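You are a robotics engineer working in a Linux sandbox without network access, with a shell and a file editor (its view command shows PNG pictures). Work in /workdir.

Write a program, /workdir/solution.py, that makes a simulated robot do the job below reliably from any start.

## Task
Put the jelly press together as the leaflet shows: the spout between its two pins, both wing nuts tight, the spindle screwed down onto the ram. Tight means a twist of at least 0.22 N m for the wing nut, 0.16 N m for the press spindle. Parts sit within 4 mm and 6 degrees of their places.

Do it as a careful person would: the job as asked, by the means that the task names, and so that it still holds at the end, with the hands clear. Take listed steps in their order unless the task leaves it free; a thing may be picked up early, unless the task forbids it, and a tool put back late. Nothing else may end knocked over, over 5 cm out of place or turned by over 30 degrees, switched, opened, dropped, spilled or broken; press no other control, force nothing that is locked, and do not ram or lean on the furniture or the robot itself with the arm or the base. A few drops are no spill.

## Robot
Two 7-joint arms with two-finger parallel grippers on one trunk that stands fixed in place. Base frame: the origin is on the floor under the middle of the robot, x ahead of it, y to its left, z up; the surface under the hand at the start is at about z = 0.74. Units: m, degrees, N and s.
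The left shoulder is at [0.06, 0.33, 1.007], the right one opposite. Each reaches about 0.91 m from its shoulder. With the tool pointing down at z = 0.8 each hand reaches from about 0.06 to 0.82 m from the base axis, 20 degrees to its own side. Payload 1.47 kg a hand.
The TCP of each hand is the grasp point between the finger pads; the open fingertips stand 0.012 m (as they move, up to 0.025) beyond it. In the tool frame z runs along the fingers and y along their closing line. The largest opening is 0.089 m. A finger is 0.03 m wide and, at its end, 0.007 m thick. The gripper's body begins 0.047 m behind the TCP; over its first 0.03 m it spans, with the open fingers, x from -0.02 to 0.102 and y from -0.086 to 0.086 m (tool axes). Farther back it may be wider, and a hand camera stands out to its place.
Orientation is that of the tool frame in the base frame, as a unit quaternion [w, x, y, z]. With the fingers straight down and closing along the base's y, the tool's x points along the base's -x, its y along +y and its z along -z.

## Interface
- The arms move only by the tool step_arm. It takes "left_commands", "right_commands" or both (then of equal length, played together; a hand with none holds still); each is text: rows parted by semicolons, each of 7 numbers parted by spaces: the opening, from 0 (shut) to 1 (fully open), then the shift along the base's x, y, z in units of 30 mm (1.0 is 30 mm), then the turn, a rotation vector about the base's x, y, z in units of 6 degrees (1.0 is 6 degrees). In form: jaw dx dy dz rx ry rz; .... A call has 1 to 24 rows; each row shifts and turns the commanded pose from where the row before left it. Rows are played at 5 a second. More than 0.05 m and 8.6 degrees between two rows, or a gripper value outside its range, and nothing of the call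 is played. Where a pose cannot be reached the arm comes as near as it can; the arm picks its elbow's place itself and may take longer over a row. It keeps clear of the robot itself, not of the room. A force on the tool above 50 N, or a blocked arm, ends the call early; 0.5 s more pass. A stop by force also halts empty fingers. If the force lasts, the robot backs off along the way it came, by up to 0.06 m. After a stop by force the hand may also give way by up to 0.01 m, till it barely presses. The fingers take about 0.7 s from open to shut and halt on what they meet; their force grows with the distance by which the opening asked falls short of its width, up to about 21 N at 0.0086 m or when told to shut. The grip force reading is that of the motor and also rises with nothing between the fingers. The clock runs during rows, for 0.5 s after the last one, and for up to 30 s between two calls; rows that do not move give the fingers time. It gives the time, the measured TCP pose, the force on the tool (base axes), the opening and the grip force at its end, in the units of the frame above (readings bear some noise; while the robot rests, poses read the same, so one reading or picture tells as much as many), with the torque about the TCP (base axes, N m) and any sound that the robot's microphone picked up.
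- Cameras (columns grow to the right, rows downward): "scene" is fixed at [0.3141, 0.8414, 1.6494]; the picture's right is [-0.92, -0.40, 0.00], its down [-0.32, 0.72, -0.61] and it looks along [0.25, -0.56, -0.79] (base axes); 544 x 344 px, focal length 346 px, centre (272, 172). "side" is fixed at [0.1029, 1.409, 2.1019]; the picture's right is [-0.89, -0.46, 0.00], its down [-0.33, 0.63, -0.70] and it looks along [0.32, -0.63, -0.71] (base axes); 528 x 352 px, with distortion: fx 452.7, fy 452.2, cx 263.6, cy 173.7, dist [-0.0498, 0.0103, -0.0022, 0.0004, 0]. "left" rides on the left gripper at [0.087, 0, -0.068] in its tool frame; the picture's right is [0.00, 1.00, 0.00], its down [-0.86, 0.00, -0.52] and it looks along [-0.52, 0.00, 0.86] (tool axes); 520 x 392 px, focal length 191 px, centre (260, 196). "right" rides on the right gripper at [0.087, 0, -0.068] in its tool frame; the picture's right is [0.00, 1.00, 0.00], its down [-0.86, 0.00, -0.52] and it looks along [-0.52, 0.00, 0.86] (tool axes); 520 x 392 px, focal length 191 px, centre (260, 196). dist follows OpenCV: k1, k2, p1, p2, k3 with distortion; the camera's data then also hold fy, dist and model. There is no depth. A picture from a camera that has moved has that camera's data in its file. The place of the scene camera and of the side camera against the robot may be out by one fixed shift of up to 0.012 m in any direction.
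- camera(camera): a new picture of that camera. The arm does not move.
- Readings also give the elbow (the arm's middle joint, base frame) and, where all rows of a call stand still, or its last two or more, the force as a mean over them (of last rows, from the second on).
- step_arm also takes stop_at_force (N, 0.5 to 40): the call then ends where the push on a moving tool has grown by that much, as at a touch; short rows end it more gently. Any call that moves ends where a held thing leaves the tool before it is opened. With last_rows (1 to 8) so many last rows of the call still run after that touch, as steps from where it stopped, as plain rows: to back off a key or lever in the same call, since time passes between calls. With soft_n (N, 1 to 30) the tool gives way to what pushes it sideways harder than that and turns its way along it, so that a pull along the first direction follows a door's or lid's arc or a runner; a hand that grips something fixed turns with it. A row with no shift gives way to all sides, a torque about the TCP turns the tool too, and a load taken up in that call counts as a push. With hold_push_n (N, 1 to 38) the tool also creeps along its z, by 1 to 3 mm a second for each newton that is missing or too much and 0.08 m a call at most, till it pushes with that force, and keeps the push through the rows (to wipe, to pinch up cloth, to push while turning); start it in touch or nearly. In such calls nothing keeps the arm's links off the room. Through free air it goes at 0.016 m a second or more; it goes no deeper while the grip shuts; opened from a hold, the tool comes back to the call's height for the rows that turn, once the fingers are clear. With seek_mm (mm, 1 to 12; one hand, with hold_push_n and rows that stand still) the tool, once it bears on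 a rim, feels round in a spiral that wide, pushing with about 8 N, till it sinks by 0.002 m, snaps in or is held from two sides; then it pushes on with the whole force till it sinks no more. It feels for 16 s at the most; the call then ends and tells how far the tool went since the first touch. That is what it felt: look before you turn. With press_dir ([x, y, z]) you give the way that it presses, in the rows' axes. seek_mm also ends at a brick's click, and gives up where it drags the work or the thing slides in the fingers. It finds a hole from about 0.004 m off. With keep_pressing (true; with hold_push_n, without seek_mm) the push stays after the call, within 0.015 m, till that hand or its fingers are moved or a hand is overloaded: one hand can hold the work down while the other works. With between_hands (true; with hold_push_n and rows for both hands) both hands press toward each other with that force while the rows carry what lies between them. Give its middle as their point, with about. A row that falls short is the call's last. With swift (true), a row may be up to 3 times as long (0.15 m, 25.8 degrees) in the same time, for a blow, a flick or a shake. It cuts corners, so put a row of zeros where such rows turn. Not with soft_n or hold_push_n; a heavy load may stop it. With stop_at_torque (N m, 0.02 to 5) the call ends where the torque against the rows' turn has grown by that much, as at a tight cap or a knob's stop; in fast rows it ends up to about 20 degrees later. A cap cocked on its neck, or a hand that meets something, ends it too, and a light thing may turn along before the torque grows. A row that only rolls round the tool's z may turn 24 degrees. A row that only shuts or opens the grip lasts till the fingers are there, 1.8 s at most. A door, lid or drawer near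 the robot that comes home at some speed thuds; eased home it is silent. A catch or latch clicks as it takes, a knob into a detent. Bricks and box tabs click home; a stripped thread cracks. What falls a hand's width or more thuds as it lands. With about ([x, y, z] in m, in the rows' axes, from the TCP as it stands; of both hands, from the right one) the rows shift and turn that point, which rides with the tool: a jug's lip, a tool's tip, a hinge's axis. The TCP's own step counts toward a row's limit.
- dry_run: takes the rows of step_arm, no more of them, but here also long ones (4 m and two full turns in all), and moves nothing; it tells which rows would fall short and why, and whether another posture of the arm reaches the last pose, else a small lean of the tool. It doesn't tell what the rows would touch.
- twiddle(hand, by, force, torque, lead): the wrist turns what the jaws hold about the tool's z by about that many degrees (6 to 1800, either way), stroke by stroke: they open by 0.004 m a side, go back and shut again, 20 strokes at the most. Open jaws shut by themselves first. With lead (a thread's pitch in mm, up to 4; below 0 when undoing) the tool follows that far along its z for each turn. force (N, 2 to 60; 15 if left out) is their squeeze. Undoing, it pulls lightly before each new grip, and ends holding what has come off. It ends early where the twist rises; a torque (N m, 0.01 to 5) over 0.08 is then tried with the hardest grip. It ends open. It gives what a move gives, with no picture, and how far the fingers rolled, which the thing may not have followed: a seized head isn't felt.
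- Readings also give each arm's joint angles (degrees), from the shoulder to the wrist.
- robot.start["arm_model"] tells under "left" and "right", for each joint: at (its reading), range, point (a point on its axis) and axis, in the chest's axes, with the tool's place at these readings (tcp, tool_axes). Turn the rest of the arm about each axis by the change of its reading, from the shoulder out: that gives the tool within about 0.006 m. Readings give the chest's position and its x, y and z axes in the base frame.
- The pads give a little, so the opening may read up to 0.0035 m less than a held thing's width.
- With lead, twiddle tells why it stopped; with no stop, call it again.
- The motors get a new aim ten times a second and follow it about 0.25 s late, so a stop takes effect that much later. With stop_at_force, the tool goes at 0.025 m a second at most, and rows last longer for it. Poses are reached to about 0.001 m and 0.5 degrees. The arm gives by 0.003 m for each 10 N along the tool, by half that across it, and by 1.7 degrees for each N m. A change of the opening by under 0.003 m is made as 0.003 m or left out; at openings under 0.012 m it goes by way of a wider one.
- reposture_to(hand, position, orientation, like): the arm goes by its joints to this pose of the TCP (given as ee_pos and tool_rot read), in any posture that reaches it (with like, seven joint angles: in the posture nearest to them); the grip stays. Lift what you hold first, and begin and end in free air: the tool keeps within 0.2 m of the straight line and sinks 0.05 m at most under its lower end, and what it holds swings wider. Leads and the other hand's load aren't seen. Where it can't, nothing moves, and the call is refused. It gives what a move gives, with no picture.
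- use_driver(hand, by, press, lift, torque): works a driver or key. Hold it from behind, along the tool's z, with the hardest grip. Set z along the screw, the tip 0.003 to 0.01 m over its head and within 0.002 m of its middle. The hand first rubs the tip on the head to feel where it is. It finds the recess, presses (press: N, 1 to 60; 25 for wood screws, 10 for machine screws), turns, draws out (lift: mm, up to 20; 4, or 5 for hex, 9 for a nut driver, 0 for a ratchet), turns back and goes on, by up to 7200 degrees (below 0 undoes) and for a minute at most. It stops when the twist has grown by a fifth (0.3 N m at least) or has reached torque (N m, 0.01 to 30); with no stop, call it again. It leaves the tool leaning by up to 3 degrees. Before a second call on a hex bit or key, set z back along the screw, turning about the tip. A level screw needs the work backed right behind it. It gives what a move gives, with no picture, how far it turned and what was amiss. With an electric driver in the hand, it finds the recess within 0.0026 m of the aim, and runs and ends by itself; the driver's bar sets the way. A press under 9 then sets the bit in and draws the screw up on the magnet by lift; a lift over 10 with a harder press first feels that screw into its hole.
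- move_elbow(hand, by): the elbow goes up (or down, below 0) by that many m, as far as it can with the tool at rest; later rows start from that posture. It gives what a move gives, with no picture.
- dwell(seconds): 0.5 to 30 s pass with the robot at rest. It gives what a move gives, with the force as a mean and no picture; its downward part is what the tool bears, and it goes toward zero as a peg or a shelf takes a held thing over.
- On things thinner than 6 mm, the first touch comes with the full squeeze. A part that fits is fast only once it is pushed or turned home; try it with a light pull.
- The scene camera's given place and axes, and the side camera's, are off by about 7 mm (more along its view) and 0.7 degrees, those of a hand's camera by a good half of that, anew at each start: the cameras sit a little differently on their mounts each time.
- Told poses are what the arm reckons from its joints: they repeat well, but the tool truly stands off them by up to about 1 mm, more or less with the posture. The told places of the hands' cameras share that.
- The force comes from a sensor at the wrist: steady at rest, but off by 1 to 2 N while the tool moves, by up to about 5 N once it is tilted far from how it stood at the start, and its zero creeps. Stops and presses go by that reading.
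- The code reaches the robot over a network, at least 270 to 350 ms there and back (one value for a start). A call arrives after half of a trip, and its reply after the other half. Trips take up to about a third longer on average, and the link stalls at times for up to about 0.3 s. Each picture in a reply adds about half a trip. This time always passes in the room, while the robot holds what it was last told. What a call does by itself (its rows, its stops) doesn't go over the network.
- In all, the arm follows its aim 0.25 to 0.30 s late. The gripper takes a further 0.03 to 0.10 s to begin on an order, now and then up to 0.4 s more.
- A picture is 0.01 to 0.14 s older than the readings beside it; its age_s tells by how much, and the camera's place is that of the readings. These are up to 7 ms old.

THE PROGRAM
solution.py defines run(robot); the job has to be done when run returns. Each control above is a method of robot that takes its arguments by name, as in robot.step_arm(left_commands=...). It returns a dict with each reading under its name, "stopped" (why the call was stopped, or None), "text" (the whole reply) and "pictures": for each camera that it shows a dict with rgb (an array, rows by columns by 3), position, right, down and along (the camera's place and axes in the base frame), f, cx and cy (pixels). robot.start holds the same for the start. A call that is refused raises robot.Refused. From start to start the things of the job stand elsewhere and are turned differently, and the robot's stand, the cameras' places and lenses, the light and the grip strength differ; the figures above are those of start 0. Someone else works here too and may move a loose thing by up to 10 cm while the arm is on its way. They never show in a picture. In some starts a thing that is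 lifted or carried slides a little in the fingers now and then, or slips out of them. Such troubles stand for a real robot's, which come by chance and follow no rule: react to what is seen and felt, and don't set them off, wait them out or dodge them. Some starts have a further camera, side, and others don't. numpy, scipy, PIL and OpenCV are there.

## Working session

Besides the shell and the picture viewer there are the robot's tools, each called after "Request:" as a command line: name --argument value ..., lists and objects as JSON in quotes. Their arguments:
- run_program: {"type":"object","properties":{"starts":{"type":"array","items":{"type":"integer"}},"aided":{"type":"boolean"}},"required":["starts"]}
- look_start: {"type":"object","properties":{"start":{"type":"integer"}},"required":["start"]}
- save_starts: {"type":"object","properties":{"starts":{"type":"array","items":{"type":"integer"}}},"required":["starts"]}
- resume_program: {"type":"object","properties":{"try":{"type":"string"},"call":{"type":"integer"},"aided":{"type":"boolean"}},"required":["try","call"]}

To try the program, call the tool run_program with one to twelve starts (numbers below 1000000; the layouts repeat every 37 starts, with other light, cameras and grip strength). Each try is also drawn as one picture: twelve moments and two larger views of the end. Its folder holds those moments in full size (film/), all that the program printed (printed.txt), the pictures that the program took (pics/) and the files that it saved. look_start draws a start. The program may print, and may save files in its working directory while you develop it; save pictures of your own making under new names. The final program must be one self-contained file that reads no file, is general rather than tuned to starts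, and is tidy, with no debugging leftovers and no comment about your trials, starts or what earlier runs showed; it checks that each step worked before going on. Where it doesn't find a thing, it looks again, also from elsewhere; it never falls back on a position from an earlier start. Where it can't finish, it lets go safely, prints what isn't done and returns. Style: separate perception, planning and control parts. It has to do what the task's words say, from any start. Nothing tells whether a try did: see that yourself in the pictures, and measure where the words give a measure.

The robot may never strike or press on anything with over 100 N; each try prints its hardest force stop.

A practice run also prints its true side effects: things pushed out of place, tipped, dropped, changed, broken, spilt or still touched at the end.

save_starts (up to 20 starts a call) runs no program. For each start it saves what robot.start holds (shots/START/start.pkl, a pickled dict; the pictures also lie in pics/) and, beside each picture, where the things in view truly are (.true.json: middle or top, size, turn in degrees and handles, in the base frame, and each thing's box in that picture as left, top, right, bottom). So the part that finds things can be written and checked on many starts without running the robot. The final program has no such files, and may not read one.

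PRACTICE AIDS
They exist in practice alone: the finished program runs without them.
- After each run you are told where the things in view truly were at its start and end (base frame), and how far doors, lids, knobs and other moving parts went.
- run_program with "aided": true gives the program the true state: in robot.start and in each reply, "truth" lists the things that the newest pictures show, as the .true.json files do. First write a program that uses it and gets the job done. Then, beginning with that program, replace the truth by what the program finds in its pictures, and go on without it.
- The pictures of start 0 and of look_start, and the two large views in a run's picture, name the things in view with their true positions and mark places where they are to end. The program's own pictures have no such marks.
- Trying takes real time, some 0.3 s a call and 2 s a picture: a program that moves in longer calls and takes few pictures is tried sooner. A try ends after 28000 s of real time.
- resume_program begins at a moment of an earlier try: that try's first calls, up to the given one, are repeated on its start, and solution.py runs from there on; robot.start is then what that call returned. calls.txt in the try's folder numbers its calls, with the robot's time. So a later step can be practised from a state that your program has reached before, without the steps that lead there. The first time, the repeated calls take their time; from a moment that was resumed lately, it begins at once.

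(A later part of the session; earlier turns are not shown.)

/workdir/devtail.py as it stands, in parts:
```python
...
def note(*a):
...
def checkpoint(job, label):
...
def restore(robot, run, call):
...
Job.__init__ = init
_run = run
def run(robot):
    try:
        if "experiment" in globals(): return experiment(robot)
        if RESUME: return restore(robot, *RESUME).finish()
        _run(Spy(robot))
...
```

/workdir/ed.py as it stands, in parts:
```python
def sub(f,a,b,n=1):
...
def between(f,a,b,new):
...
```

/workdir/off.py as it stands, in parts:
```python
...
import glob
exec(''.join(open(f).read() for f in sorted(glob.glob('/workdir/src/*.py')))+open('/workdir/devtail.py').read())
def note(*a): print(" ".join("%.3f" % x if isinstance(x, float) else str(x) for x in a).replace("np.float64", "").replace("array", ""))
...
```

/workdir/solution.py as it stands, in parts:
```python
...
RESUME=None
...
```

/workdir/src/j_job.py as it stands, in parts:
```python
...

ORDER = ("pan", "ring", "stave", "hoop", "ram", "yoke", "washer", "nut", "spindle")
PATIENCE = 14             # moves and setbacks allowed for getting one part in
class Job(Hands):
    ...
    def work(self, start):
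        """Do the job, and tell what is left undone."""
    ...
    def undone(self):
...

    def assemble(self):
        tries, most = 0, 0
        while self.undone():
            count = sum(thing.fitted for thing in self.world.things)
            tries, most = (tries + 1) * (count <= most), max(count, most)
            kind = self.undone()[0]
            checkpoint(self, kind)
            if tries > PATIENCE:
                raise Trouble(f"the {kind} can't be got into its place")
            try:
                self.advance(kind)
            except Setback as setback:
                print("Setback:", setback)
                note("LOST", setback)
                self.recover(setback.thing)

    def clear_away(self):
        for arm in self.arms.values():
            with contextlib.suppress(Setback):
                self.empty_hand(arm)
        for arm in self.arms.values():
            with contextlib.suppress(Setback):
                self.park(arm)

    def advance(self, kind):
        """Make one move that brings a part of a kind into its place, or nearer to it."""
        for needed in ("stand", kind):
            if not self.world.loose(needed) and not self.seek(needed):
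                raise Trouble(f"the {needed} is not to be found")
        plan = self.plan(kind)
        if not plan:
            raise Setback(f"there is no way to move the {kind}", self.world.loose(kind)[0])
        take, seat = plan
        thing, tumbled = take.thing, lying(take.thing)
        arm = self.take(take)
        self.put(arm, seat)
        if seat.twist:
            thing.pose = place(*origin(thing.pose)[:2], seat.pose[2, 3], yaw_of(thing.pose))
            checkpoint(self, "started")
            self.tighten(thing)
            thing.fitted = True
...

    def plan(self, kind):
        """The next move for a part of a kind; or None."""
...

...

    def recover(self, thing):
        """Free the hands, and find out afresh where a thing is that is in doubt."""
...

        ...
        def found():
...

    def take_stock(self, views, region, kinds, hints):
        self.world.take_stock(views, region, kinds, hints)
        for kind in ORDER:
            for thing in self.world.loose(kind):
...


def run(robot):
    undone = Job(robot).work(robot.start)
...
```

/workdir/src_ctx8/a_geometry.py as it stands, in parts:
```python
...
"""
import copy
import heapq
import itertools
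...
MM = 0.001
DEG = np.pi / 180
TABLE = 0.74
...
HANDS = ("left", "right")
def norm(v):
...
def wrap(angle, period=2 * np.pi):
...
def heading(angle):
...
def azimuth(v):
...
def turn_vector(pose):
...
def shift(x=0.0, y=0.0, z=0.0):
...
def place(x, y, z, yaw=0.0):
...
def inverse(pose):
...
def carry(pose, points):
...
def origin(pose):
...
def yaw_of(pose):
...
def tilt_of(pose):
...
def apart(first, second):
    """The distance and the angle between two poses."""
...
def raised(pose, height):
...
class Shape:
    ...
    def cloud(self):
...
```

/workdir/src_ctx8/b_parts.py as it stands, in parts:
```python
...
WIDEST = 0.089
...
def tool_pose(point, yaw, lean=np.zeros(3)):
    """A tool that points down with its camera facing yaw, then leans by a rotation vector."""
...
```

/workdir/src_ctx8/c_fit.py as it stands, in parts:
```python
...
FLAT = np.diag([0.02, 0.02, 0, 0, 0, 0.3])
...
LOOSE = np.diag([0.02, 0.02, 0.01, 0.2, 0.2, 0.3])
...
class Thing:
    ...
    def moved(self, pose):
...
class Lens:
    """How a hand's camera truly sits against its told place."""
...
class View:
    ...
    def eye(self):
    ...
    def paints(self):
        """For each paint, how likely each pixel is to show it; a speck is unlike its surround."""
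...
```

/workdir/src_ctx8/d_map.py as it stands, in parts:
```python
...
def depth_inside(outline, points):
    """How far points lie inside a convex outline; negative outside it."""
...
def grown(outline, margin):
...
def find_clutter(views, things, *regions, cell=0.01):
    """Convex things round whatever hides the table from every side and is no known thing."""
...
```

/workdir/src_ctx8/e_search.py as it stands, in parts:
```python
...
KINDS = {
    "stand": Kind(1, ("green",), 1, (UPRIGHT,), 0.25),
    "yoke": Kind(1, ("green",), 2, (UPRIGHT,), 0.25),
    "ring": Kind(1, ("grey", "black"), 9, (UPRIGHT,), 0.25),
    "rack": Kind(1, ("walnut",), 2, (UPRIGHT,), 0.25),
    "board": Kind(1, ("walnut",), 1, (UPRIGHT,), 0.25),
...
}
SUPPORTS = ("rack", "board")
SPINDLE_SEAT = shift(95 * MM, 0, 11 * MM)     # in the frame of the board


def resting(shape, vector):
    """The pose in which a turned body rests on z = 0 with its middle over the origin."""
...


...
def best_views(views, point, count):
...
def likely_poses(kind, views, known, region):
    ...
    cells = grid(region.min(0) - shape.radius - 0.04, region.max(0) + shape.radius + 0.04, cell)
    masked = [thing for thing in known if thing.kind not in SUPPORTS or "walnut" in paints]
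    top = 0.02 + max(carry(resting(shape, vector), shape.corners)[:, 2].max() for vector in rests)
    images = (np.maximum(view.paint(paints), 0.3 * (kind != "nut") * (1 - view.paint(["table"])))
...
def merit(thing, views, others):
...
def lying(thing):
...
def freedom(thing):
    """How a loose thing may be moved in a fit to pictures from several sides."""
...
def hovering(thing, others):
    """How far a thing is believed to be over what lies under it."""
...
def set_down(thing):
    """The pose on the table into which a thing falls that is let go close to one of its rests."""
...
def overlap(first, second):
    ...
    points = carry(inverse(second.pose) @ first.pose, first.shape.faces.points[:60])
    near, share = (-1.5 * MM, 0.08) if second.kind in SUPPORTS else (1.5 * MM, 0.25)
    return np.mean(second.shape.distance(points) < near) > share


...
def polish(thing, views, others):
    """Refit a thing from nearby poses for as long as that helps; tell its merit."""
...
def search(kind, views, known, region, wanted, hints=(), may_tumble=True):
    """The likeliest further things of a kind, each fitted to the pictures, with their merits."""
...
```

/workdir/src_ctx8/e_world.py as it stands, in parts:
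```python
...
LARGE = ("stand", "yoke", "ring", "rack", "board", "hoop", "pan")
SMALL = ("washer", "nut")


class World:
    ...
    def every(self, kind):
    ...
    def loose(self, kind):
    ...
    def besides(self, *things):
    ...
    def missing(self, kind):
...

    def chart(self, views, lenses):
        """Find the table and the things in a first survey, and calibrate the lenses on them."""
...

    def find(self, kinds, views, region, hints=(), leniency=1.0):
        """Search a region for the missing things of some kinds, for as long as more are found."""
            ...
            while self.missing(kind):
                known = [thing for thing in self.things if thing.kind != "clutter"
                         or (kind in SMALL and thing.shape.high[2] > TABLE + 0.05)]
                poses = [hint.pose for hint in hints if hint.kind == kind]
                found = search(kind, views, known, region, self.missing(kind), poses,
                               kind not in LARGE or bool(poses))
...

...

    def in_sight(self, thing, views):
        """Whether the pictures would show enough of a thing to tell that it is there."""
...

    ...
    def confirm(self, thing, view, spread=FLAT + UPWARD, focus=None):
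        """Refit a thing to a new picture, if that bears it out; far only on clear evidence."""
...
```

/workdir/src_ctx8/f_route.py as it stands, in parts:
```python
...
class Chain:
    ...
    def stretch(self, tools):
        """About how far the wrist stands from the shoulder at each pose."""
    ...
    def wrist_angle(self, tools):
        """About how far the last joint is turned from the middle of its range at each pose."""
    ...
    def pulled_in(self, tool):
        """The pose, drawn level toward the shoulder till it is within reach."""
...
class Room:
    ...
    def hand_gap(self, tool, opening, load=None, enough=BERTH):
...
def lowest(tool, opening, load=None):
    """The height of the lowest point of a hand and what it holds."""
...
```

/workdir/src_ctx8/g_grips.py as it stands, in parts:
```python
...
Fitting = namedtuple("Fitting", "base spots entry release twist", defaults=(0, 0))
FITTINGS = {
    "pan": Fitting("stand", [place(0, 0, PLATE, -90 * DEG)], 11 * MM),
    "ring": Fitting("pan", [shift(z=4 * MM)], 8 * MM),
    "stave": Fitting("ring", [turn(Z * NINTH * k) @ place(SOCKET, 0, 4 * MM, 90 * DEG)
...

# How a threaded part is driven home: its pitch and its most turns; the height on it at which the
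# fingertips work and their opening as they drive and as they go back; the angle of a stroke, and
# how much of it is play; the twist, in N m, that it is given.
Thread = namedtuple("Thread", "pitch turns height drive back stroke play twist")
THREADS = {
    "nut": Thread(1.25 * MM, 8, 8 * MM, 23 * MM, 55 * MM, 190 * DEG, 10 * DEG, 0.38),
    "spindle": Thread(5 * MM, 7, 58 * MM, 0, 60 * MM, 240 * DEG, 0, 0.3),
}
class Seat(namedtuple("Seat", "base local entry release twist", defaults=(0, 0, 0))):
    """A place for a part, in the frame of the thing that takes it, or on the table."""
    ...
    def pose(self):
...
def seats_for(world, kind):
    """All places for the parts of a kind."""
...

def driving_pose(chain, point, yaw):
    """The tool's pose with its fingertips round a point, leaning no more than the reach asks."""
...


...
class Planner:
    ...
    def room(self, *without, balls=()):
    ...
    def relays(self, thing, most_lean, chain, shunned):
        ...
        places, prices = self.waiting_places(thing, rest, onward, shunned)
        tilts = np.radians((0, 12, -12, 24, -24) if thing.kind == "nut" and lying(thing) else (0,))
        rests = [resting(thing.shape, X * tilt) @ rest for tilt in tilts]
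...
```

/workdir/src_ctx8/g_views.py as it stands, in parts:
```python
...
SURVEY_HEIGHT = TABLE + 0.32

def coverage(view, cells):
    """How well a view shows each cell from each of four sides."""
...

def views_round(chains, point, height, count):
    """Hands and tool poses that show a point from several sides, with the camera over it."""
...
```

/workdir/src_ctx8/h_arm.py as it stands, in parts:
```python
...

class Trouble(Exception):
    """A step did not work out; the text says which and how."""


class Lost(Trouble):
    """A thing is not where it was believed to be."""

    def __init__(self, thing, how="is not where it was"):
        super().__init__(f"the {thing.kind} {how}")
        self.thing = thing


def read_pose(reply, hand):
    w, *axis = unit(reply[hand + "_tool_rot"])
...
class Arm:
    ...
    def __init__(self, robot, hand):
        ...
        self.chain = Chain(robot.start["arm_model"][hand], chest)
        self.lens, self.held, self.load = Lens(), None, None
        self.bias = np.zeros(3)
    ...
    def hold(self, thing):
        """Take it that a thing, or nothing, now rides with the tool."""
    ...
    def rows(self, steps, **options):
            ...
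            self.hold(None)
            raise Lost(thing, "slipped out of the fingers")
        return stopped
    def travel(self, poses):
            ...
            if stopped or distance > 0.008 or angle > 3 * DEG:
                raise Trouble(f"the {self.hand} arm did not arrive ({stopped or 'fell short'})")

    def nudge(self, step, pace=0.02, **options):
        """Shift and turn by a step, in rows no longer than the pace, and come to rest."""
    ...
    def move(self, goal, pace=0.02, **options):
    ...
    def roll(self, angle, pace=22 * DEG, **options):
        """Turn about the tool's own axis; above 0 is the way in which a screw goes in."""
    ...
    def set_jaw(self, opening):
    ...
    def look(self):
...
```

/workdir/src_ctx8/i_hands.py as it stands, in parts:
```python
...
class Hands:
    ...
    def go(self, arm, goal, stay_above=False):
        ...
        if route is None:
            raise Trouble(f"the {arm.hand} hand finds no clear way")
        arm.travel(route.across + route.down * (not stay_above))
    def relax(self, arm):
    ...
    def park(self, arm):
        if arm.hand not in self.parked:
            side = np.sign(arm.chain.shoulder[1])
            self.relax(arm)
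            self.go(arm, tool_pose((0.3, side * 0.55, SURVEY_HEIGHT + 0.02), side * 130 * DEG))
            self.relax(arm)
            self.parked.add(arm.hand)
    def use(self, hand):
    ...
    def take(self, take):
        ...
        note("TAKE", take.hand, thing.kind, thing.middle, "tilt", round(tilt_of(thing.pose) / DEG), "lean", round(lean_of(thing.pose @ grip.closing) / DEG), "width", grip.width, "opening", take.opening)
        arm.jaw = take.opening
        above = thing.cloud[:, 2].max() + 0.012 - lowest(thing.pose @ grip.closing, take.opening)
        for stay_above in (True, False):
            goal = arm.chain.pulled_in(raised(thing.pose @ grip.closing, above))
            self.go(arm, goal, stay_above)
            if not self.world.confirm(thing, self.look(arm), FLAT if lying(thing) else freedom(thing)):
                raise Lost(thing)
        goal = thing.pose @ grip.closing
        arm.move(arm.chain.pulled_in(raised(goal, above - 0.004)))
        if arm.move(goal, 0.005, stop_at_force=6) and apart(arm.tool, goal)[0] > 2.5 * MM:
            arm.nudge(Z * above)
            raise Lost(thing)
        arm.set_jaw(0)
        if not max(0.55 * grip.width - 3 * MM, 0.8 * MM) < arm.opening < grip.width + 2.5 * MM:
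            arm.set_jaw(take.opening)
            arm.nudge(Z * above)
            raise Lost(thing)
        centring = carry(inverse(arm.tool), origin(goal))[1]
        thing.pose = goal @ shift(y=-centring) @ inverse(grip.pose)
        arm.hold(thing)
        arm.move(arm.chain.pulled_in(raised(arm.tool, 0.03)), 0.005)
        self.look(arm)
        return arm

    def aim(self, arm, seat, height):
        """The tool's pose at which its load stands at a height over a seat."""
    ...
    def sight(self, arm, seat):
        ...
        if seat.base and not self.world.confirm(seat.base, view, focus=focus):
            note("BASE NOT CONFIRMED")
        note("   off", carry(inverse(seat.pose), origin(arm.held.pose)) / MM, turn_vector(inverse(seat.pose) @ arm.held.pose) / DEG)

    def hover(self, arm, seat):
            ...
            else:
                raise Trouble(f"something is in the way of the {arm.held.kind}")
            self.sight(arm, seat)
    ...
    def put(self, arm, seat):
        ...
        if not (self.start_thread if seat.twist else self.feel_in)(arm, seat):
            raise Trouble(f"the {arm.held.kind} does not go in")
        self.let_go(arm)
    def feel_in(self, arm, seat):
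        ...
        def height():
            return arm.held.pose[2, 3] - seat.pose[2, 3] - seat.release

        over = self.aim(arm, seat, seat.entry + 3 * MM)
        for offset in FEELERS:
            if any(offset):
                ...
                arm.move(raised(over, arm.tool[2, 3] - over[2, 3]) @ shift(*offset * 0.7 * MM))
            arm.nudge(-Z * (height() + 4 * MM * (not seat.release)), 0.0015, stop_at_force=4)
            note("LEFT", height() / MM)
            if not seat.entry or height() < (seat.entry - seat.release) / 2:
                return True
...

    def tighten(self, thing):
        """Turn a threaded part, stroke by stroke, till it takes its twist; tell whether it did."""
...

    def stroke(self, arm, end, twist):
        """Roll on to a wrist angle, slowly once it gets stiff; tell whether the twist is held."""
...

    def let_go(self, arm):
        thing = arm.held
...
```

```bash
cd /workdir && python - <<'EOF'
from ed import *
sub('src/a_geometry.py','import copy\n','import contextlib\nimport copy\n')
# ---- arm
between('src/h_arm.py','class Trouble','def read_pose','''class Trouble(Exception):
    """The job can't go on; the text says why."""


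class Setback(Trouble):
    """A step did not work out; the things that it names need a fresh look."""

    def __init__(self, text, *things):
        super().__init__(text)
        self.things = things


''')
sub('src/h_arm.py','raise Lost(thing, "slipped out of the fingers")','raise Setback(f"the {thing.kind} slipped out of the fingers", thing)')
sub('src/h_arm.py','raise Trouble(f"the {self.hand} arm did not','raise Setback(f"the {self.hand} arm did not')
sub('src/h_arm.py','self.lens, self.held, self.load = Lens(), None, None','self.lens, self.held, self.load, self.source = Lens(), None, None, None')
# ---- hands
sub('src/i_hands.py','raise Trouble(f"the {arm.hand} hand finds no clear way")','raise Setback(f"the {arm.hand} hand finds no clear way")')
between('src/i_hands.py','        arm.jaw = take.opening\n','    def aim(','''        arm.jaw = take.opening
        above = thing.cloud[:, 2].max() + 0.012 - lowest(thing.pose @ grip.closing, take.opening)
        for stay_above in (True, False):
            goal = arm.chain.pulled_in(raised(thing.pose @ grip.closing, above))
            self.go(arm, goal, stay_above)
            if not self.world.confirm(thing, self.look(arm), FLAT if lying(thing) else freedom(thing)):
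                raise Setback(f"the {thing.kind} is not where it was", thing)
        goal, arm.source = thing.pose @ grip.closing, thing.pose
        arm.move(arm.chain.pulled_in(raised(goal, above - 0.004)))
        if not arm.move(goal, 0.005, stop_at_force=6) or apart(arm.tool, goal)[0] < 2.5 * MM:
            arm.set_jaw(0)
            if max(0.55 * grip.width - 3 * MM, 0.8 * MM) < arm.opening < grip.width + 2.5 * MM:
                centring = carry(inverse(arm.tool), origin(goal))[1]
                thing.pose = goal @ shift(y=-centring) @ inverse(grip.pose)
                arm.hold(thing)
                if not arm.move(arm.chain.pulled_in(raised(arm.tool, 0.03)), 0.005, stop_at_force=15):
                    self.look(arm)
                    return arm
                arm.move(goal, 0.005, stop_at_force=20)
                arm.hold(None)
            arm.set_jaw(take.opening)
        arm.move(arm.chain.pulled_in(raised(arm.tool, above)), 0.008)
        raise Setback(f"the {thing.kind} was not gripped well", thing)

''')
sub('src/i_hands.py','''            note("BASE NOT CONFIRMED")
''','''            raise Setback(f"the {seat.base.kind} is not where it was", seat.base)
''')
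sub('src/i_hands.py','raise Trouble(f"something is in the way of the {arm.held.kind}")','raise Setback(f"something is in the way of the {arm.held.kind}", seat.base)')
sub('src/i_hands.py','raise Trouble(f"the {arm.held.kind} does not go in")','raise Setback(f"the {arm.held.kind} does not go in", seat.base)')
sub('src/i_hands.py','''            return arm.held.pose[2, 3] - seat.pose[2, 3] - seat.release

        over = self.aim(arm, seat, seat.entry + 3 * MM)''','''            return arm.held.pose[2, 3] - seat.pose[2, 3] - seat.release

        over = self.aim(arm, seat, seat.entry + 3 * MM)
        beyond = 0 if seat.base and seat.release else seat.release + 4 * MM''')
sub('src/i_hands.py','(height() + 4 * MM * (not seat.release))','(height() + beyond)')
sub('src/i_hands.py','if not seat.entry or height() < (seat.entry - seat.release) / 2:','if seat.entry == seat.release or height() < (seat.entry - seat.release) / 2:')
between('src/i_hands.py','    def tighten(','    def stroke(','''    def tighten(self, thing, seat):
        """Turn a threaded part, stroke by stroke, till it is home and takes its twist."""
        thread, tight = THREADS[thing.kind], False

        def stance(chain, wrist):
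            point = carry(thing.pose, thread.height * Z)
            return driving_pose(chain, point, azimuth(point - chain.shoulder) + np.pi + wrist)

        def left():
            return thing.pose[2, 3] - seat.pose[2, 3] + thread.travel

        arm = self.use(min(HANDS, key=lambda hand: norm(thing.middle - self.chains[hand].shoulder)))
        wrist = yaw_of(thing.pose) - azimuth(thing.middle - arm.chain.shoulder)
        period = 2 * np.pi / KINDS[thing.kind].symmetry
        wrist = thread.stroke / 2 - (thread.stroke / 2 - wrist + 25 * DEG) % period + 25 * DEG
        if stance(arm.chain, wrist) is None:
            raise Trouble(f"the {thing.kind} is out of reach")
        self.relax(arm)
        arm.jaw = thread.back
        self.go(arm, raised(stance(arm.chain, wrist), 0.022))
        while left() > -2 * thread.pitch:
            if arm.move(stance(arm.chain, wrist), 0.005, stop_at_force=8):
                break
            arm.set_jaw(thread.drive)
            tight = self.stroke(arm, -thread.stroke / 2, thread.twist)
            turned = wrist - arm.chain.wrist_angle(arm.tool) - thread.play
            thing.pose = thing.pose @ place(0, 0, -thread.pitch * turned / (2 * np.pi), -turned)
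            arm.set_jaw(thread.back)
            if tight or turned < 30 * DEG:
                break
            wrist = thread.stroke / 2
            arm.roll(-thread.stroke)
        arm.move(arm.chain.pulled_in(raised(arm.tool, 0.035)), 0.008)
        note("TIGHT", thing.kind, tight, left() / MM)
        if not tight or left() > 0.3 * thread.travel:
            raise Setback(f"the {thing.kind} is not tight", thing)

''')
sub('src/i_hands.py','''    def let_go(self, arm):''','''    def put_back(self, arm):
        """Put a load back where it came from, or else down on what is under it."""
        with contextlib.suppress(Setback):
            if arm.held:
                self.put(arm, Seat(None, arm.source, 25 * MM))
        with contextlib.suppress(Setback):
            if arm.held:
                depth = lowest(arm.tool, arm.opening, arm.load) - TABLE + 4 * MM
                arm.nudge(-Z * depth, 0.005, stop_at_force=4)
                self.let_go(arm)

    def let_go(self, arm):''')
# ---- planning
sub('src/g_grips.py','its pitch and its most turns;','its pitch and its travel;')
sub('src/g_grips.py','"pitch turns height','"pitch travel height')
sub('src/g_grips.py','Thread(1.25 * MM, 8, ','Thread(1.25 * MM, 7.4 * MM, ')
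sub('src/g_grips.py','Thread(5 * MM, 7, ','Thread(5 * MM, 24.5 * MM, ')
sub('src/g_grips.py','''def driving_pose(''','''def seat_under(world, thing):
    """The seat in which a part sits, or on whose thread it runs; or None."""
    symmetry = KINDS[thing.kind].symmetry
    for seat in seats_for(world, thing.kind):
        off = inverse(seat.pose) @ thing.pose
        if seat.twist:
            off[2, 3] -= np.clip(off[2, 3], -THREADS[thing.kind].travel - 2 * MM, 0)
        turned = 0 if seat.twist or not symmetry else wrap(yaw_of(off), 2 * np.pi / symmetry)
        if norm(origin(off)) < 3.5 * MM and max(tilt_of(off), abs(turned)) < 5.5 * DEG:
            return seat
    return None


def driving_pose(''')
sub('src/g_grips.py','''        tilts = np.radians((0, 12, -12, 24, -24) if thing.kind == "nut" and lying(thing) else (0,))''',
'''        rights_itself = thing.kind in ("nut", "ram") and lying(thing)
        tilts = np.radians((0, 12, -12, 24, -24) if rights_itself else (0,))''')
between('src/g_views.py','def views_round',None,'''def views_round(chains, room, point, height, count):
    """Hands and tool poses that show a point from several sides, with the camera over it."""
    def clear(chain, tool):
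        while room.hand_gap(chain.pulled_in(tool), WIDEST, enough=0.03) < 0.025:
            tool = raised(tool, 0.015)
        return chain.pulled_in(tool)

    chosen = []
    for yaw in np.arange(count) * 2 * np.pi / count:
        options = []
        for (hand, chain), turned in itertools.product(chains.items(), np.radians([0, 25, -25])):
            aim = point + height * Z - 0.02 * heading(yaw + turned)
            tool = clear(chain, tool_pose(aim, yaw + turned))
            if abs(chain.wrist_angle(tool)) < 150 * DEG:
                cost = norm(origin(tool) - aim) + 0.05 * abs(turned) + 0.1 * chain.stretch(tool)
                options.append((cost, hand, tool))
        chosen += [option[1:] for option in sorted(options, key=lambda option: option[0])[:1]]
    return chosen
''')
# ---- world
between('src/e_world.py','    def take_stock','    def in_sight','''    def take_stock(self, views, region, kinds, doubted=()):
        """From new pictures, forget what has left a region and look there for what is missing."""
        self.things = self.besides(*doubted)
        hints = list(doubted)
        for thing in list(self.things):
            if depth_inside(region, thing.middle) < 0:
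                continue
            if thing.kind == "clutter":
                if thing.shape.radius < 0.1:
                    self.things.remove(thing)
            elif self.in_sight(thing, views):
                trial = thing.moved(thing.pose)
                if polish(trial, views, self.besides(thing)) < 0.8 * KINDS[thing.kind].least:
                    note("gone", thing.kind, thing.middle)
                    self.things.remove(thing)
                    hints.append(thing)
                elif not thing.fitted:
                    thing.pose = trial.pose
        kinds = {*kinds, *(hint.kind for hint in hints[len(doubted):])}
        self.find([kind for kind in KINDS if kind in kinds or kind not in SMALL],
                  views, region, hints)
        self.things += find_clutter(views, self.things, self.outline, region)

''')
between('src/j_job.py','    def assemble','    def plan(self','''    def assemble(self):
        tries, most = 0, 0
        while self.undone():
            count = sum(thing.fitted for thing in self.world.things)
            tries, most = (tries + 1) * (count <= most), max(count, most)
            kind = self.undone()[0]
            checkpoint(self, kind)
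            if tries > PATIENCE:
                raise Trouble(f"the {kind} can't be got into its place")
            try:
                self.advance(kind)
            except Setback as setback:
                print("Setback:", setback)
                note("LOST", setback)
                self.recover(*setback.things)

    def clear_away(self):
        for arm in self.arms.values():
            self.put_back(arm)
        for arm in self.arms.values():
            with contextlib.suppress(Setback):
                self.park(arm)

    def advance(self, kind):
        """Make one move that brings a part of a kind into its place, or nearer to it."""
        for needed in ("stand", kind):
            if not self.world.loose(needed) and not self.seek(needed):
                raise Trouble(f"the {needed} is not to be found")
        for thing in self.world.loose(kind):
            seat = seat_under(self.world, thing)
            if seat:
                return self.make_fast(thing, seat)
        plan = self.plan(kind)
        if not plan:
            raise Setback(f"there is no way to move the {kind}", *self.world.loose(kind))
        return self.transfer(*plan)

    def transfer(self, take, seat):
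        """Move a part, and see how it has come to rest."""
        thing, tumbled = take.thing, lying(take.thing)
        arm = self.take(take)
        self.put(arm, seat)
        if seat.twist:
            thing.pose = place(*origin(thing.pose)[:2], seat.pose[2, 3], yaw_of(thing.pose))
        elif seat.base:
            thing.pose = seat.pose
            confirmed = self.world.confirm(thing, arm.look(), LOOSE * 0.2)
            note("SEATED", thing.kind, confirmed, carry(inverse(seat.pose), origin(thing.pose)) / MM, turn_vector(inverse(seat.pose) @ thing.pose) / DEG)
            if not (confirmed and seat_under(self.world, thing)):
                raise Setback(f"the {thing.kind} does not look seated", thing)
        else:
            note("RELAY to", origin(seat.pose), tilt_of(seat.pose) / DEG)
            thing.pose = set_down(thing)
            if tumbled:
                self.seek(thing.kind, thing)

    def make_fast(self, thing, seat):
        """Finish a part that sits in its seat."""
        x, y, z = origin(thing.pose)
        thing.pose = place(x, y, z if seat.twist else seat.pose[2, 3], yaw_of(thing.pose))
        if seat.twist:
            self.tighten(thing, seat)
        elif thing.kind in ("stave", "washer"):
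            thing.pose = seat.pose
        thing.fitted = True

''')
between('src/j_job.py','    def recover','def run(','''    def recover(self, *doubted):
        """Free the hands, and find out afresh where the things in doubt are."""
        doubted = [arm.held for arm in self.arms.values()] + list(doubted)
        for arm in self.arms.values():
            self.put_back(arm)
        for thing in doubted:
            if thing in self.world.things:
                if thing.kind != "stand":
                    thing.pose = raised(thing.pose, -max(hovering(thing, self.world.things), 0))
                self.seek(thing.kind, thing)

    def seek(self, kind, doubted=None):
        """Look for a part that is missing or in doubt; tell whether it was found."""
        doubted = [doubted] if doubted else []
        known = len(self.world.every(kind)) - len(doubted)
        points = [thing.middle for thing in doubted] or self.world.homes(kind)
        for views, region, kinds in self.lookouts(kind, points):
            self.world.take_stock(views, region, kinds, doubted)
            if len(self.world.every(kind)) > known:
                return True
        return False

    def lookouts(self, kind, points):
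        """Pictures, their region and the kinds that they may show: near points, then all over."""
        def close_up(point):
            stops = views_round(self.chains, self.planner.room(), point, 0.09, 4)
            return self.tour(stops), grown(point[:2], 0.14), [kind]

        def overviews():
            for x, y, _ in points:
                stops = views_round(self.chains, self.planner.room(), (x, y, TABLE), 0.24, 3)
                yield self.tour(stops), grown((x, y), 0.22)
            yield self.survey([]), grown(self.world.outline, 0.02)

        if kind in SMALL:
            yield from map(close_up, points)
        for views, region in overviews():
            yield views, region, []
            if kind in SMALL:
                glimpses = search(kind, views, self.world.known(kind), region, 3)
                yield from (close_up(thing.middle) for thing, _ in glimpses[:4])


''')
sub('src/e_world.py','''                known = [thing for thing in self.things if thing.kind != "clutter"
                         or (kind in SMALL and thing.shape.high[2] > TABLE + 0.05)]
''','')
sub('src/e_world.py','search(kind, views, known, region, self.missing(kind), poses,','search(kind, views, self.known(kind), region, self.missing(kind), poses,')
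sub('src/e_world.py','''    def chart(''','''    def known(self, kind):
        """The things that are surely no part of a kind."""
        return [thing for thing in self.things if thing.kind != "clutter"
                or (kind in SMALL and thing.shape.high[2] > TABLE + 0.05)]

    def homes(self, kind):
        """Where the board keeps the parts of a kind."""
        return [carry(board.pose, HOMES[kind]) for board in self.every("board") if kind in HOMES]

    def chart(''')
sub('src/e_world.py','SMALL = ("washer", "nut")\n','SMALL = ("washer", "nut")\nHOMES = {"washer": (0.026, 0, 0.016), "nut": (-0.09, 0, 0.01)}      # in the frame of the board\n')
sub('devtail.py','restore(robot, *RESUME).finish()','resumed(restore(robot, *RESUME))')
sub('devtail.py','_run = run\n','''def resumed(job):
    job.begin = lambda start: None
    print("undone:", job.work(None))
_run = run
''')
EOF
grep -n "def survey" -A14 src/i_hands.py | head -20
```

```text
80:    def survey(self, views):
81-        """Pictures that, with the given ones, show all of the table that is within reach."""
82-        for count in (6, 9):
83-            outline = self.world.outline = table_outline(views)
84-            if outline is None:
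85-                raise Trouble("the table is not in sight")
86-            cells = grid(outline.min(0), outline.max(0), 0.04)
87-            near = np.min([norm(cells - chain.shoulder) for chain in self.chains.values()], 0) < 0.97
88-            cells = cells[near & (depth_inside(outline, cells) > 0)]
89-            views = views + self.tour(next_views(self.chains, views, cells, outline, count, 0.012))
90-        self.world.outline = table_outline(views)
91-        return views
92-
93-    def look(self, arm):
94-        """A picture, against which the pose of a held part is checked."""
```

```bash
cd /workdir && python - <<'EOF'
from ed import *
between('src/e_world.py','    def take_stock','    def in_sight','''    def take_stock(self, views, region, kinds, doubted=()):
        """From new pictures, forget what has left a region and look there for what is missing."""
        kinds = [kind for kind in KINDS if kind in kinds or kind not in SMALL]
        gone = [thing for thing in doubted if not thing.fitted]
        self.things = self.besides(*gone)
        for thing in list(self.things):
            if depth_inside(region, thing.middle) > 0 and (
                    thing.shape.radius < 0.1 if thing.kind == "clutter"
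                    else thing.kind in kinds and not self.still_there(thing, views)):
                note("gone", thing.kind, thing.middle)
                self.things.remove(thing)
                gone.append(thing)
        self.find(kinds, views, region, gone)
        self.things += find_clutter(views, self.things, self.outline, region)

    def still_there(self, thing, views):
        """Refit a thing to new pictures; deny it only if they show its place without it."""
        views, others = best_views(views, thing.middle, 6), self.besides(thing)
        trial = thing.moved(thing.pose)
        value = polish(trial, views, others)
        note("   recheck", thing.kind, round(merit(thing, views, others), 2), round(value, 2), (trial.middle - thing.middle) / MM)
        if value < (0.6 if thing.fitted else 0.8) * KINDS[thing.kind].least:
            return not self.in_sight(thing, views)
        if value > merit(thing, views, others) + 0.03:
            thing.fitted &= bool(apart(trial.pose, thing.pose)[0] < 3 * MM)
            thing.pose = trial.pose
        return True

''')
sub('src/e_search.py','SUPPORTS = ("rack", "board")\n','')
sub('src/e_search.py','''def resting(''','''def bears(thing):
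    """Whether other things may lie on a thing."""
    return thing.kind in ("rack", "board") or (thing.fitted and thing.kind in ("stand", "pan", "ring"))


def resting(''')
sub('src/e_search.py','''    masked = [thing for thing in known if thing.kind not in SUPPORTS or "walnut" in paints]''',
'''    masked = [thing for thing in known if not bears(thing) or KINDS[thing.kind].paints[0] in paints]''')
sub('src/e_search.py','if thing.kind not in SUPPORTS\n','if not bears(thing)\n')
sub('src/e_search.py','if second.kind in SUPPORTS else','if bears(second) or second.fitted else')
sub('src/g_grips.py','FITTINGS = {\n','FITTINGS = {\n    "stand": Fitting("stand", [np.eye(4)], 0),\n')
sub('src/j_job.py','ORDER = ("pan",','ORDER = ("stand", "pan",')
sub('src/j_job.py','''        for needed in ("stand", kind):
            if not self.world.loose(needed) and not self.seek(needed):
                raise Trouble(f"the {needed} is not to be found")
''','''        if not self.world.loose(kind) and not self.seek(kind):
            raise Trouble(f"the {kind} is not to be found")
''')
sub('src/j_job.py','if thing.kind != "stand":','if not thing.fitted:')
sub('src/j_job.py','''            yield self.survey([]), grown(self.world.outline, 0.02)''','''            views = self.tour((hand, parking(chain)) for hand, chain in self.chains.items())
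            yield self.survey(views), grown(self.world.outline, 0.02)''')
sub('src/i_hands.py','''            side = np.sign(arm.chain.shoulder[1])
            self.relax(arm)
            self.go(arm, tool_pose((0.3, side * 0.55, SURVEY_HEIGHT + 0.02), side * 130 * DEG))
''','''            self.relax(arm)
            self.go(arm, parking(arm.chain))
''')
sub('src/g_views.py','''def coverage(''','''def parking(chain):
    """Where a hand waits, out of the other's way and clear of the work."""
    side = np.sign(chain.shoulder[1])
    return tool_pose((0.3, side * 0.55, SURVEY_HEIGHT + 0.02), side * 130 * DEG)


def coverage(''')
sub('devtail.py','''    try:
        if "experiment"''','''    try:
        import warnings; warnings.simplefilter("ignore")
        if "experiment"''')
sub('t27.py','for kind in ORDER:','for kind in ORDER[1:]:')
EOF
grep -n "Lost\|SUPPORTS\|look_round" src/*.py; ./build.sh
```

```text
(no output)
```

Request:
run_program --starts '[229,223,241,255,222,238]'

```text
start 229: the program ran to its end; ended at 2125 s after 882 calls; force stops 0; side effects: none; picture: runs/036_start229/film.png
truly, at the start (base frame, m): jelly press stand middle [0.608, 0.321, 0.835], turned 88.0 degrees; juice pan middle [0.431, 0.668, 0.75], turned 119.0 degrees; socket ring middle [0.674, 0.574, 0.749], turned 16.0 degrees; oak stave middle [0.387, -0.182, 0.787], turned -171.0 degrees; oak stave middle [0.806, -0.013, 0.787], turned 99.0 degrees; oak stave middle [0.5, 0.078, 0.795], turned -96.0 degrees; oak stave middle [0.47, 0.175, 0.787], turned 106.0 degrees; oak stave middle [0.346, 0.033, 0.787], turned -94.0 degrees; oak stave middle [0.441, 0.22, 0.787], turned -174.0 degrees; oak stave middle [0.704, -0.126, 0.787], turned 79.0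 degrees; oak stave middle [0.441, -0.009, 0.795], turned -96.0 degrees; oak stave middle [0.374, 0.167, 0.787], turned -83.0 degrees; basket hoop middle [0.637, 0.082, 0.748], turned -78.0 degrees; wooden ram middle [0.735, 0.785, 0.788], turned 96.0 degrees; press yoke middle [0.349, 0.336, 0.751], turned 82.0 degrees; thick washer middle [0.466, -0.108, 0.758], turned -93.0 degrees
truly, at the end (base frame, m): jelly press stand middle [0.608, 0.321, 0.835], turned 88.0 degrees; juice pan middle [0.623, 0.321, 0.782], turned 89.0 degrees; socket ring middle [0.607, 0.324, 0.785], turned 9.0 degrees; oak stave middle [0.555, 0.343, 0.827], turned -111.0 degrees; oak stave middle [0.664, 0.321, 0.827], turned 89.0 degrees; oak stave middle [0.579, 0.275, 0.827], turned -31.0 degrees; oak stave middle [0.616, 0.267, 0.827], turned 9.0 degrees; oak stave middle [0.65, 0.285, 0.827], turned 49.0 degrees; oak stave middle [0.619, 0.377, 0.827], turned -11.0 degrees; oak stave middle [0.555, 0.305, 0.827], turned 109.0 degrees; oak stave middle [0.652, 0.357, 0.827], turned -51.0 degrees; oak stave middle [0.581, 0.372, 0.827], turned 29.0 degrees; basket hoop middle [0.607, 0.324, 0.865], turned 49.0 degrees; wooden ram middle [0.608, 0.323, 0.842], turned 94.0 degrees; press yoke middle [0.608, 0.321, 0.911], turned 88.0 degrees; thick washer middle [0.605, 0.208, 0.918], turned -78.0 degrees
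Setback: the stave slipped out of the fingers
Setback: the stave slipped out of the fingers
Setback: the washer slipped out of the fingers
The press is put together.

start 223: the program ran to its end; ended at 1974 s after 813 calls; force stops 0; side effects: none; picture: runs/036_start223/film.png
truly, at the start (base frame, m): jelly press stand middle [0.665, 0.3, 0.835], turned -90.0 degrees; juice pan middle [0.519, 0.651, 0.75], turned -150.0 degrees; socket ring middle [0.76, 0.533, 0.749], turned -82.0 degrees; oak stave middle [0.438, -0.04, 0.787], turned 76.0 degrees; oak stave middle [0.515, 0.175, 0.787], turned 36.0 degrees; oak stave middle [0.806, 0.26, 0.787], turned 75.0 degrees; oak stave middle [0.485, -0.197, 0.787], turned -150.0 degrees; oak stave middle [0.602, 0.144, 0.787], turned -3.0 degrees; oak stave middle [0.681, 0.008, 0.787], turned 157.0 degrees; oak stave middle [0.432, 0.146, 0.787], turned 61.0 degrees; oak stave middle [0.702, -0.036, 0.787], turned 158.0 degrees; oak stave middle [0.683, 0.133, 0.787], turned -175.0 degrees; basket hoop middle [0.815, 0.052, 0.748], turned -95.0 degrees; wooden ram middle [0.749, 0.697, 0.788], turned -39.0 degrees; press yoke middle [0.462, 0.316, 0.751], turned -88.0 degrees; thick washer middle [0.601, -0.1, 0.758], turned -90.0 degrees
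truly, at the end (base frame, m): jelly press stand middle [0.665, 0.3, 0.835], turned -90.0 degrees; juice pan middle [0.652, 0.3, 0.782], turned -90.0 degrees; socket ring middle [0.665, 0.301, 0.785], turned 71.0 degrees; oak stave middle [0.694, 0.349, 0.827], turned 151.0 degrees; oak stave middle [0.657, 0.355, 0.827], turned -169.0 degrees; oak stave middle [0.719, 0.32, 0.827], turned 110.0 degrees; oak stave middle [0.624, 0.263, 0.827], turned -49.0 degrees; oak stave middle [0.658, 0.245, 0.827], turned 170.0 degrees; oak stave middle [0.624, 0.336, 0.827], turned 51.0 degrees; oak stave middle [0.695, 0.251, 0.827], turned -150.0 degrees; oak stave middle [0.611, 0.299, 0.827], turned -89.0 degrees; oak stave middle [0.72, 0.282, 0.827], turned 71.0 degrees; basket hoop middle [0.667, 0.302, 0.865], turned -9.0 degrees; wooden ram middle [0.667, 0.299, 0.842], turned 141.0 degrees; press yoke middle [0.666, 0.3, 0.911], turned 90.0 degrees; thick washer middle [0.665, 0.412, 0.918], turned -153.0 degrees
Setback: the ring is not where it was
Setback: the stave is not where it was
Setback: the washer does not go in
Setback: there is no way to move the stave
Stopped: the stave is not to be found
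Not done: stave, washer, nut, spindle

start 241: the program ran to its end; ended at 1332 s after 501 calls; force stops 0; side effects: none; picture: runs/036_start241/film.png
truly, at the start (base frame, m): jelly press stand middle [0.627, 0.21, 0.835], turned -176.0 degrees; juice pan middle [0.449, 0.517, 0.75], turned 93.0 degrees; socket ring middle [0.669, 0.511, 0.749], turned -85.0 degrees; oak stave middle [0.327, 0.081, 0.787], turned -22.0 degrees; oak stave middle [0.459, 0.138, 0.787], turned 78.0 degrees; oak stave middle [0.551, -0.04, 0.787], turned -130.0 degrees; oak stave middle [0.341, -0.081, 0.787], turned 128.0 degrees; oak stave middle [0.335, -0.152, 0.787], turned 80.0 degrees; oak stave middle [0.45, -0.23, 0.787], turned -98.0 degrees; oak stave middle [0.386, 0.111, 0.787], turned -17.0 degrees; oak stave middle [0.447, 0.281, 0.787], turned 141.0 degrees; oak stave middle [0.377, -0.257, 0.787], turned -164.0 degrees; basket hoop middle [0.692, -0.013, 0.748], turned 85.0 degrees; wooden ram middle [0.708, 0.67, 0.788], turned 81.0 degrees; press yoke middle [0.385, 0.269, 0.751], turned -93.0 degrees; thick washer middle [0.501, -0.15, 0.758], turned -90.0 degrees
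truly, at the end (base frame, m): jelly press stand middle [0.627, 0.21, 0.835], turned -176.0 degrees; juice pan middle [0.628, 0.225, 0.782], turned -175.0 degrees; socket ring middle [0.631, 0.213, 0.785], turned -15.0 degrees; oak stave middle [0.662, 0.254, 0.828], turned -35.0 degrees; oak stave middle [0.683, 0.224, 0.828], turned 104.0 degrees; oak stave middle [0.679, 0.187, 0.828], turned 64.0 degrees; oak stave middle [0.593, 0.248, 0.828], turned -135.0 degrees; oak stave middle [0.652, 0.162, 0.828], turned -155.0 degrees; oak stave middle [0.616, 0.159, 0.828], turned -15.0 degrees; oak stave middle [0.586, 0.18, 0.828], turned -55.0 degrees; oak stave middle [0.577, 0.215, 0.828], turned -95.0 degrees; oak stave middle [0.626, 0.263, 0.828], turned 5.0 degrees; basket hoop middle [0.632, 0.209, 0.851], turned -14.0 degrees; wooden ram middle [0.708, 0.67, 0.788], turned 81.0 degrees; press yoke middle [0.385, 0.269, 0.751], turned -93.0 degrees; press spindle middle [0.642, -0.183, 0.764], turned -18.0 degrees
Setback: the hoop does not look seated
Setback: the stave was not gripped well
Setback: the stave was not gripped well
Setback: the stave is not where it was
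Setback: the stave is not where it was
Setback: the stave does not look seated
Stopped: the stave can't be got into its place
Not done: stave, hoop, ram, yoke, washer, nut, spindle

start 255: the program ran to its end; ended at 1368 s after 542 calls; force stops 0; side effects: none; picture: runs/036_start255/film.png
truly, at the start (base frame, m): jelly press stand middle [0.572, 0.138, 0.835], turned 91.0 degrees; juice pan middle [0.43, 0.435, 0.75], turned -89.0 degrees; socket ring middle [0.641, 0.422, 0.749], turned -87.0 degrees; oak stave middle [0.429, 0.155, 0.787], turned 58.0 degrees; oak stave middle [0.495, -0.116, 0.755], turned -61.0 degrees; oak stave middle [0.356, 0.04, 0.787], turned 101.0 degrees; oak stave middle [0.371, 0.22, 0.787], turned 104.0 degrees; oak stave middle [0.578, -0.332, 0.787], turned 84.0 degrees; oak stave middle [0.696, -0.246, 0.787], turned -13.0 degrees; oak stave middle [0.276, -0.173, 0.787], turned 3.0 degrees; oak stave middle [0.365, -0.33, 0.787], turned 25.0 degrees; oak stave middle [0.429, 0.062, 0.787], turned 155.0 degrees; basket hoop middle [0.576, -0.091, 0.748], turned -83.0 degrees; wooden ram middle [0.579, 0.652, 0.788], turned -149.0 degrees; press yoke middle [0.308, 0.137, 0.751], turned 89.0 degrees; thick washer middle [0.451, -0.25, 0.758], turned -90.0 degrees
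truly, at the end (base frame, m): jelly press stand middle [0.572, 0.138, 0.835], turned 91.0 degrees; juice pan middle [0.567, 0.136, 0.793], turned 79.0 degrees; socket ring middle [0.549, 0.146, 0.802], turned -96.0 degrees; oak stave middle [0.54, 0.207, 0.84], turned -176.0 degrees; oak stave middle [0.413, 0.259, 0.787], turned 160.0 degrees; oak stave middle [0.533, 0.145, 0.815], turned -142.0 degrees; oak stave middle [0.504, 0.191, 0.839], turned 44.0 degrees; oak stave middle [0.486, 0.155, 0.841], turned -96.0 degrees; oak stave middle [0.594, 0.124, 0.849], turned -115.0 degrees; oak stave middle [0.577, 0.194, 0.843], turned -36.0 degrees; oak stave middle [0.498, 0.118, 0.844], turned 124.0 degrees; oak stave middle [0.566, 0.1, 0.849], turned -156.0 degrees; basket hoop middle [0.576, -0.091, 0.748], turned -83.0 degrees; wooden ram middle [0.579, 0.652, 0.788], turned -149.0 degrees; press yoke middle [0.308, 0.137, 0.751], turned 89.0 degrees; wing nut middle [0.4, -0.25, 0.759], turned -90.0 degrees
Setback: something is in the way of the stave
Stopped: the stand is not to be found
Not done: stand, pan, ring, stave, hoop, ram, yoke, washer, nut, spindle

start 222: the program ran to its end; ended at 1096 s after 469 calls; force stops 0; side effects: none; picture: runs/036_start222/film.png
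truly, at the start (base frame, m): jelly press stand middle [0.703, 0.205, 0.835], turned -10.0 degrees; juice pan middle [0.55, 0.505, 0.75], turned 171.0 degrees; socket ring middle [0.797, 0.439, 0.749], turned 174.0 degrees; oak stave middle [0.504, 0.053, 0.787], turned 27.0 degrees; oak stave middle [0.442, 0.063, 0.787], turned 38.0 degrees; oak stave middle [0.793, -0.153, 0.787], turned -117.0 degrees; oak stave middle [0.441, -0.061, 0.787], turned -76.0 degrees; oak stave middle [0.454, 0.175, 0.787], turned -98.0 degrees; oak stave middle [0.5, -0.167, 0.787], turned 179.0 degrees; oak stave middle [0.555, -0.16, 0.787], turned -168.0 degrees; oak stave middle [0.629, -0.044, 0.787], turned 80.0 degrees; oak stave middle [0.681, -0.136, 0.787], turned 104.0 degrees; basket hoop middle [0.741, -0.021, 0.748], turned -97.0 degrees; wooden ram middle [0.852, 0.636, 0.788], turned -161.0 degrees; press yoke middle [0.504, 0.225, 0.751], turned -94.0 degrees; thick washer middle [0.608, -0.244, 0.758], turned -80.0 degrees
truly, at the end (base frame, m): jelly press stand middle [0.703, 0.205, 0.835], turned -10.0 degrees; juice pan middle [0.7, 0.189, 0.782], turned -9.0 degrees; socket ring middle [0.7, 0.203, 0.785], turned 110.0 degrees; oak stave middle [0.755, 0.223, 0.827], turned 110.0 degrees; oak stave middle [0.659, 0.239, 0.827], turned -130.0 degrees; oak stave middle [0.692, 0.259, 0.827], turned 10.0 degrees; oak stave middle [0.659, 0.168, 0.827], turned -50.0 degrees; oak stave middle [0.646, 0.203, 0.827], turned -90.0 degrees; oak stave middle [0.73, 0.155, 0.827], turned 30.0 degrees; oak stave middle [0.73, 0.252, 0.827], turned 150.0 degrees; oak stave middle [0.755, 0.184, 0.828], turned 70.0 degrees; oak stave middle [0.692, 0.148, 0.827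], turned 170.0 degrees; basket hoop middle [0.701, 0.205, 0.865], turned 30.0 degrees; wooden ram middle [0.934, 0.626, 0.788], turned -161.0 degrees; press yoke middle [0.504, 0.225, 0.751], turned -94.0 degrees; thick washer middle [0.608, -0.244, 0.758], turned -80.0 degrees
Setback: the ram was not gripped well
Setback: there is no way to move the ram
Setback: there is no way to move the ram
Setback: there is no way to move the ram
Setback: there is no way to move the ram
Setback: there is no way to move the ram
Setback: there is no way to move the ram
Setback: there is no way to move the ram
Setback: there is no way to move the ram
Setback: there is no way to move the ram
Setback: there is no way to move the ram
Setback: there is no way to move the ram
Setback: there is no way to move the ram
Setback: there is no way to move the ram
Setback: there is no way to move the ram
Stopped: the ram can't be got into its place
Not done: ram, yoke, washer, nut, spindle

start 238: the program ran to its end; ended at 2405 s after 1010 calls; force stops 0; side effects: none; picture: runs/036_start238/film.png
truly, at the start (base frame, m): jelly press stand middle [0.665, 0.15, 0.835], turned -90.0 degrees; juice pan middle [0.529, 0.422, 0.75], turned 1.0 degrees; socket ring middle [0.756, 0.421, 0.749], turned 3.0 degrees; oak stave middle [0.445, -0.084, 0.787], turned -98.0 degrees; oak stave middle [0.604, -0.013, 0.787], turned 7.0 degrees; oak stave middle [0.62, -0.384, 0.787], turned 77.0 degrees; oak stave middle [0.437, -0.134, 0.787], turned -57.0 degrees; oak stave middle [0.531, 0.042, 0.787], turned 94.0 degrees; oak stave middle [0.817, 0.056, 0.787], turned -70.0 degrees; oak stave middle [0.43, 0.101, 0.787], turned -152.0 degrees; oak stave middle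 [0.814, -0.183, 0.787], turned 94.0 degrees; oak stave middle [0.43, -0.22, 0.787], turned 45.0 degrees; basket hoop middle [0.72, -0.09, 0.748], turned -95.0 degrees; wooden ram middle [0.795, 0.632, 0.788], turned -164.0 degrees; press yoke middle [0.485, 0.15, 0.751], turned -90.0 degrees; thick washer middle [0.591, -0.246, 0.758], turned -81.0 degrees
truly, at the end (base frame, m): jelly press stand middle [0.665, 0.15, 0.835], turned -90.0 degrees; juice pan middle [0.651, 0.15, 0.782], turned -90.0 degrees; socket ring middle [0.669, 0.15, 0.785], turned -90.0 degrees; oak stave middle [0.695, 0.102, 0.827], turned 30.0 degrees; oak stave middle [0.658, 0.095, 0.827], turned -10.0 degrees; oak stave middle [0.61, 0.15, 0.827], turned -90.0 degrees; oak stave middle [0.624, 0.186, 0.827], turned -129.0 degrees; oak stave middle [0.657, 0.205, 0.827], turned -170.0 degrees; oak stave middle [0.72, 0.131, 0.827], turned 70.0 degrees; oak stave middle [0.695, 0.198, 0.827], turned -30.0 degrees; oak stave middle [0.72, 0.169, 0.827], turned -70.0 degrees; oak stave middle [0.624, 0.114, 0.827], turned 130.0 degrees; basket hoop middle [0.668, 0.152, 0.865], turned -50.0 degrees; wooden ram middle [0.667, 0.15, 0.842], turned 135.0 degrees; press yoke middle [0.666, 0.15, 0.911], turned 90.0 degrees; thick washer middle [0.665, 0.039, 0.918], turned 167.0 degrees
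Setback: the yoke does not go in
Setback: the washer was not gripped well
Setback: the washer was not gripped well
Setback: the washer was not gripped well
Setback: there is no way to move the washer
Setback: there is no way to move the washer
Setback: there is no way to move the washer
Setback: there is no way to move the washer
Setback: there is no way to move the washer
Setback: there is no way to move the washer
Setback: there is no way to move the washer
Setback: there is no way to move the washer
Setback: there is no way to move the washer
Setback: there is no way to move the washer
Setback: there is no way to move the washer
Setback: there is no way to move the washer
Setback: there is no way to move the washer
Setback: there is no way to move the washer
Stopped: the washer can't be got into its place
Not done: washer, nut, spindle
```

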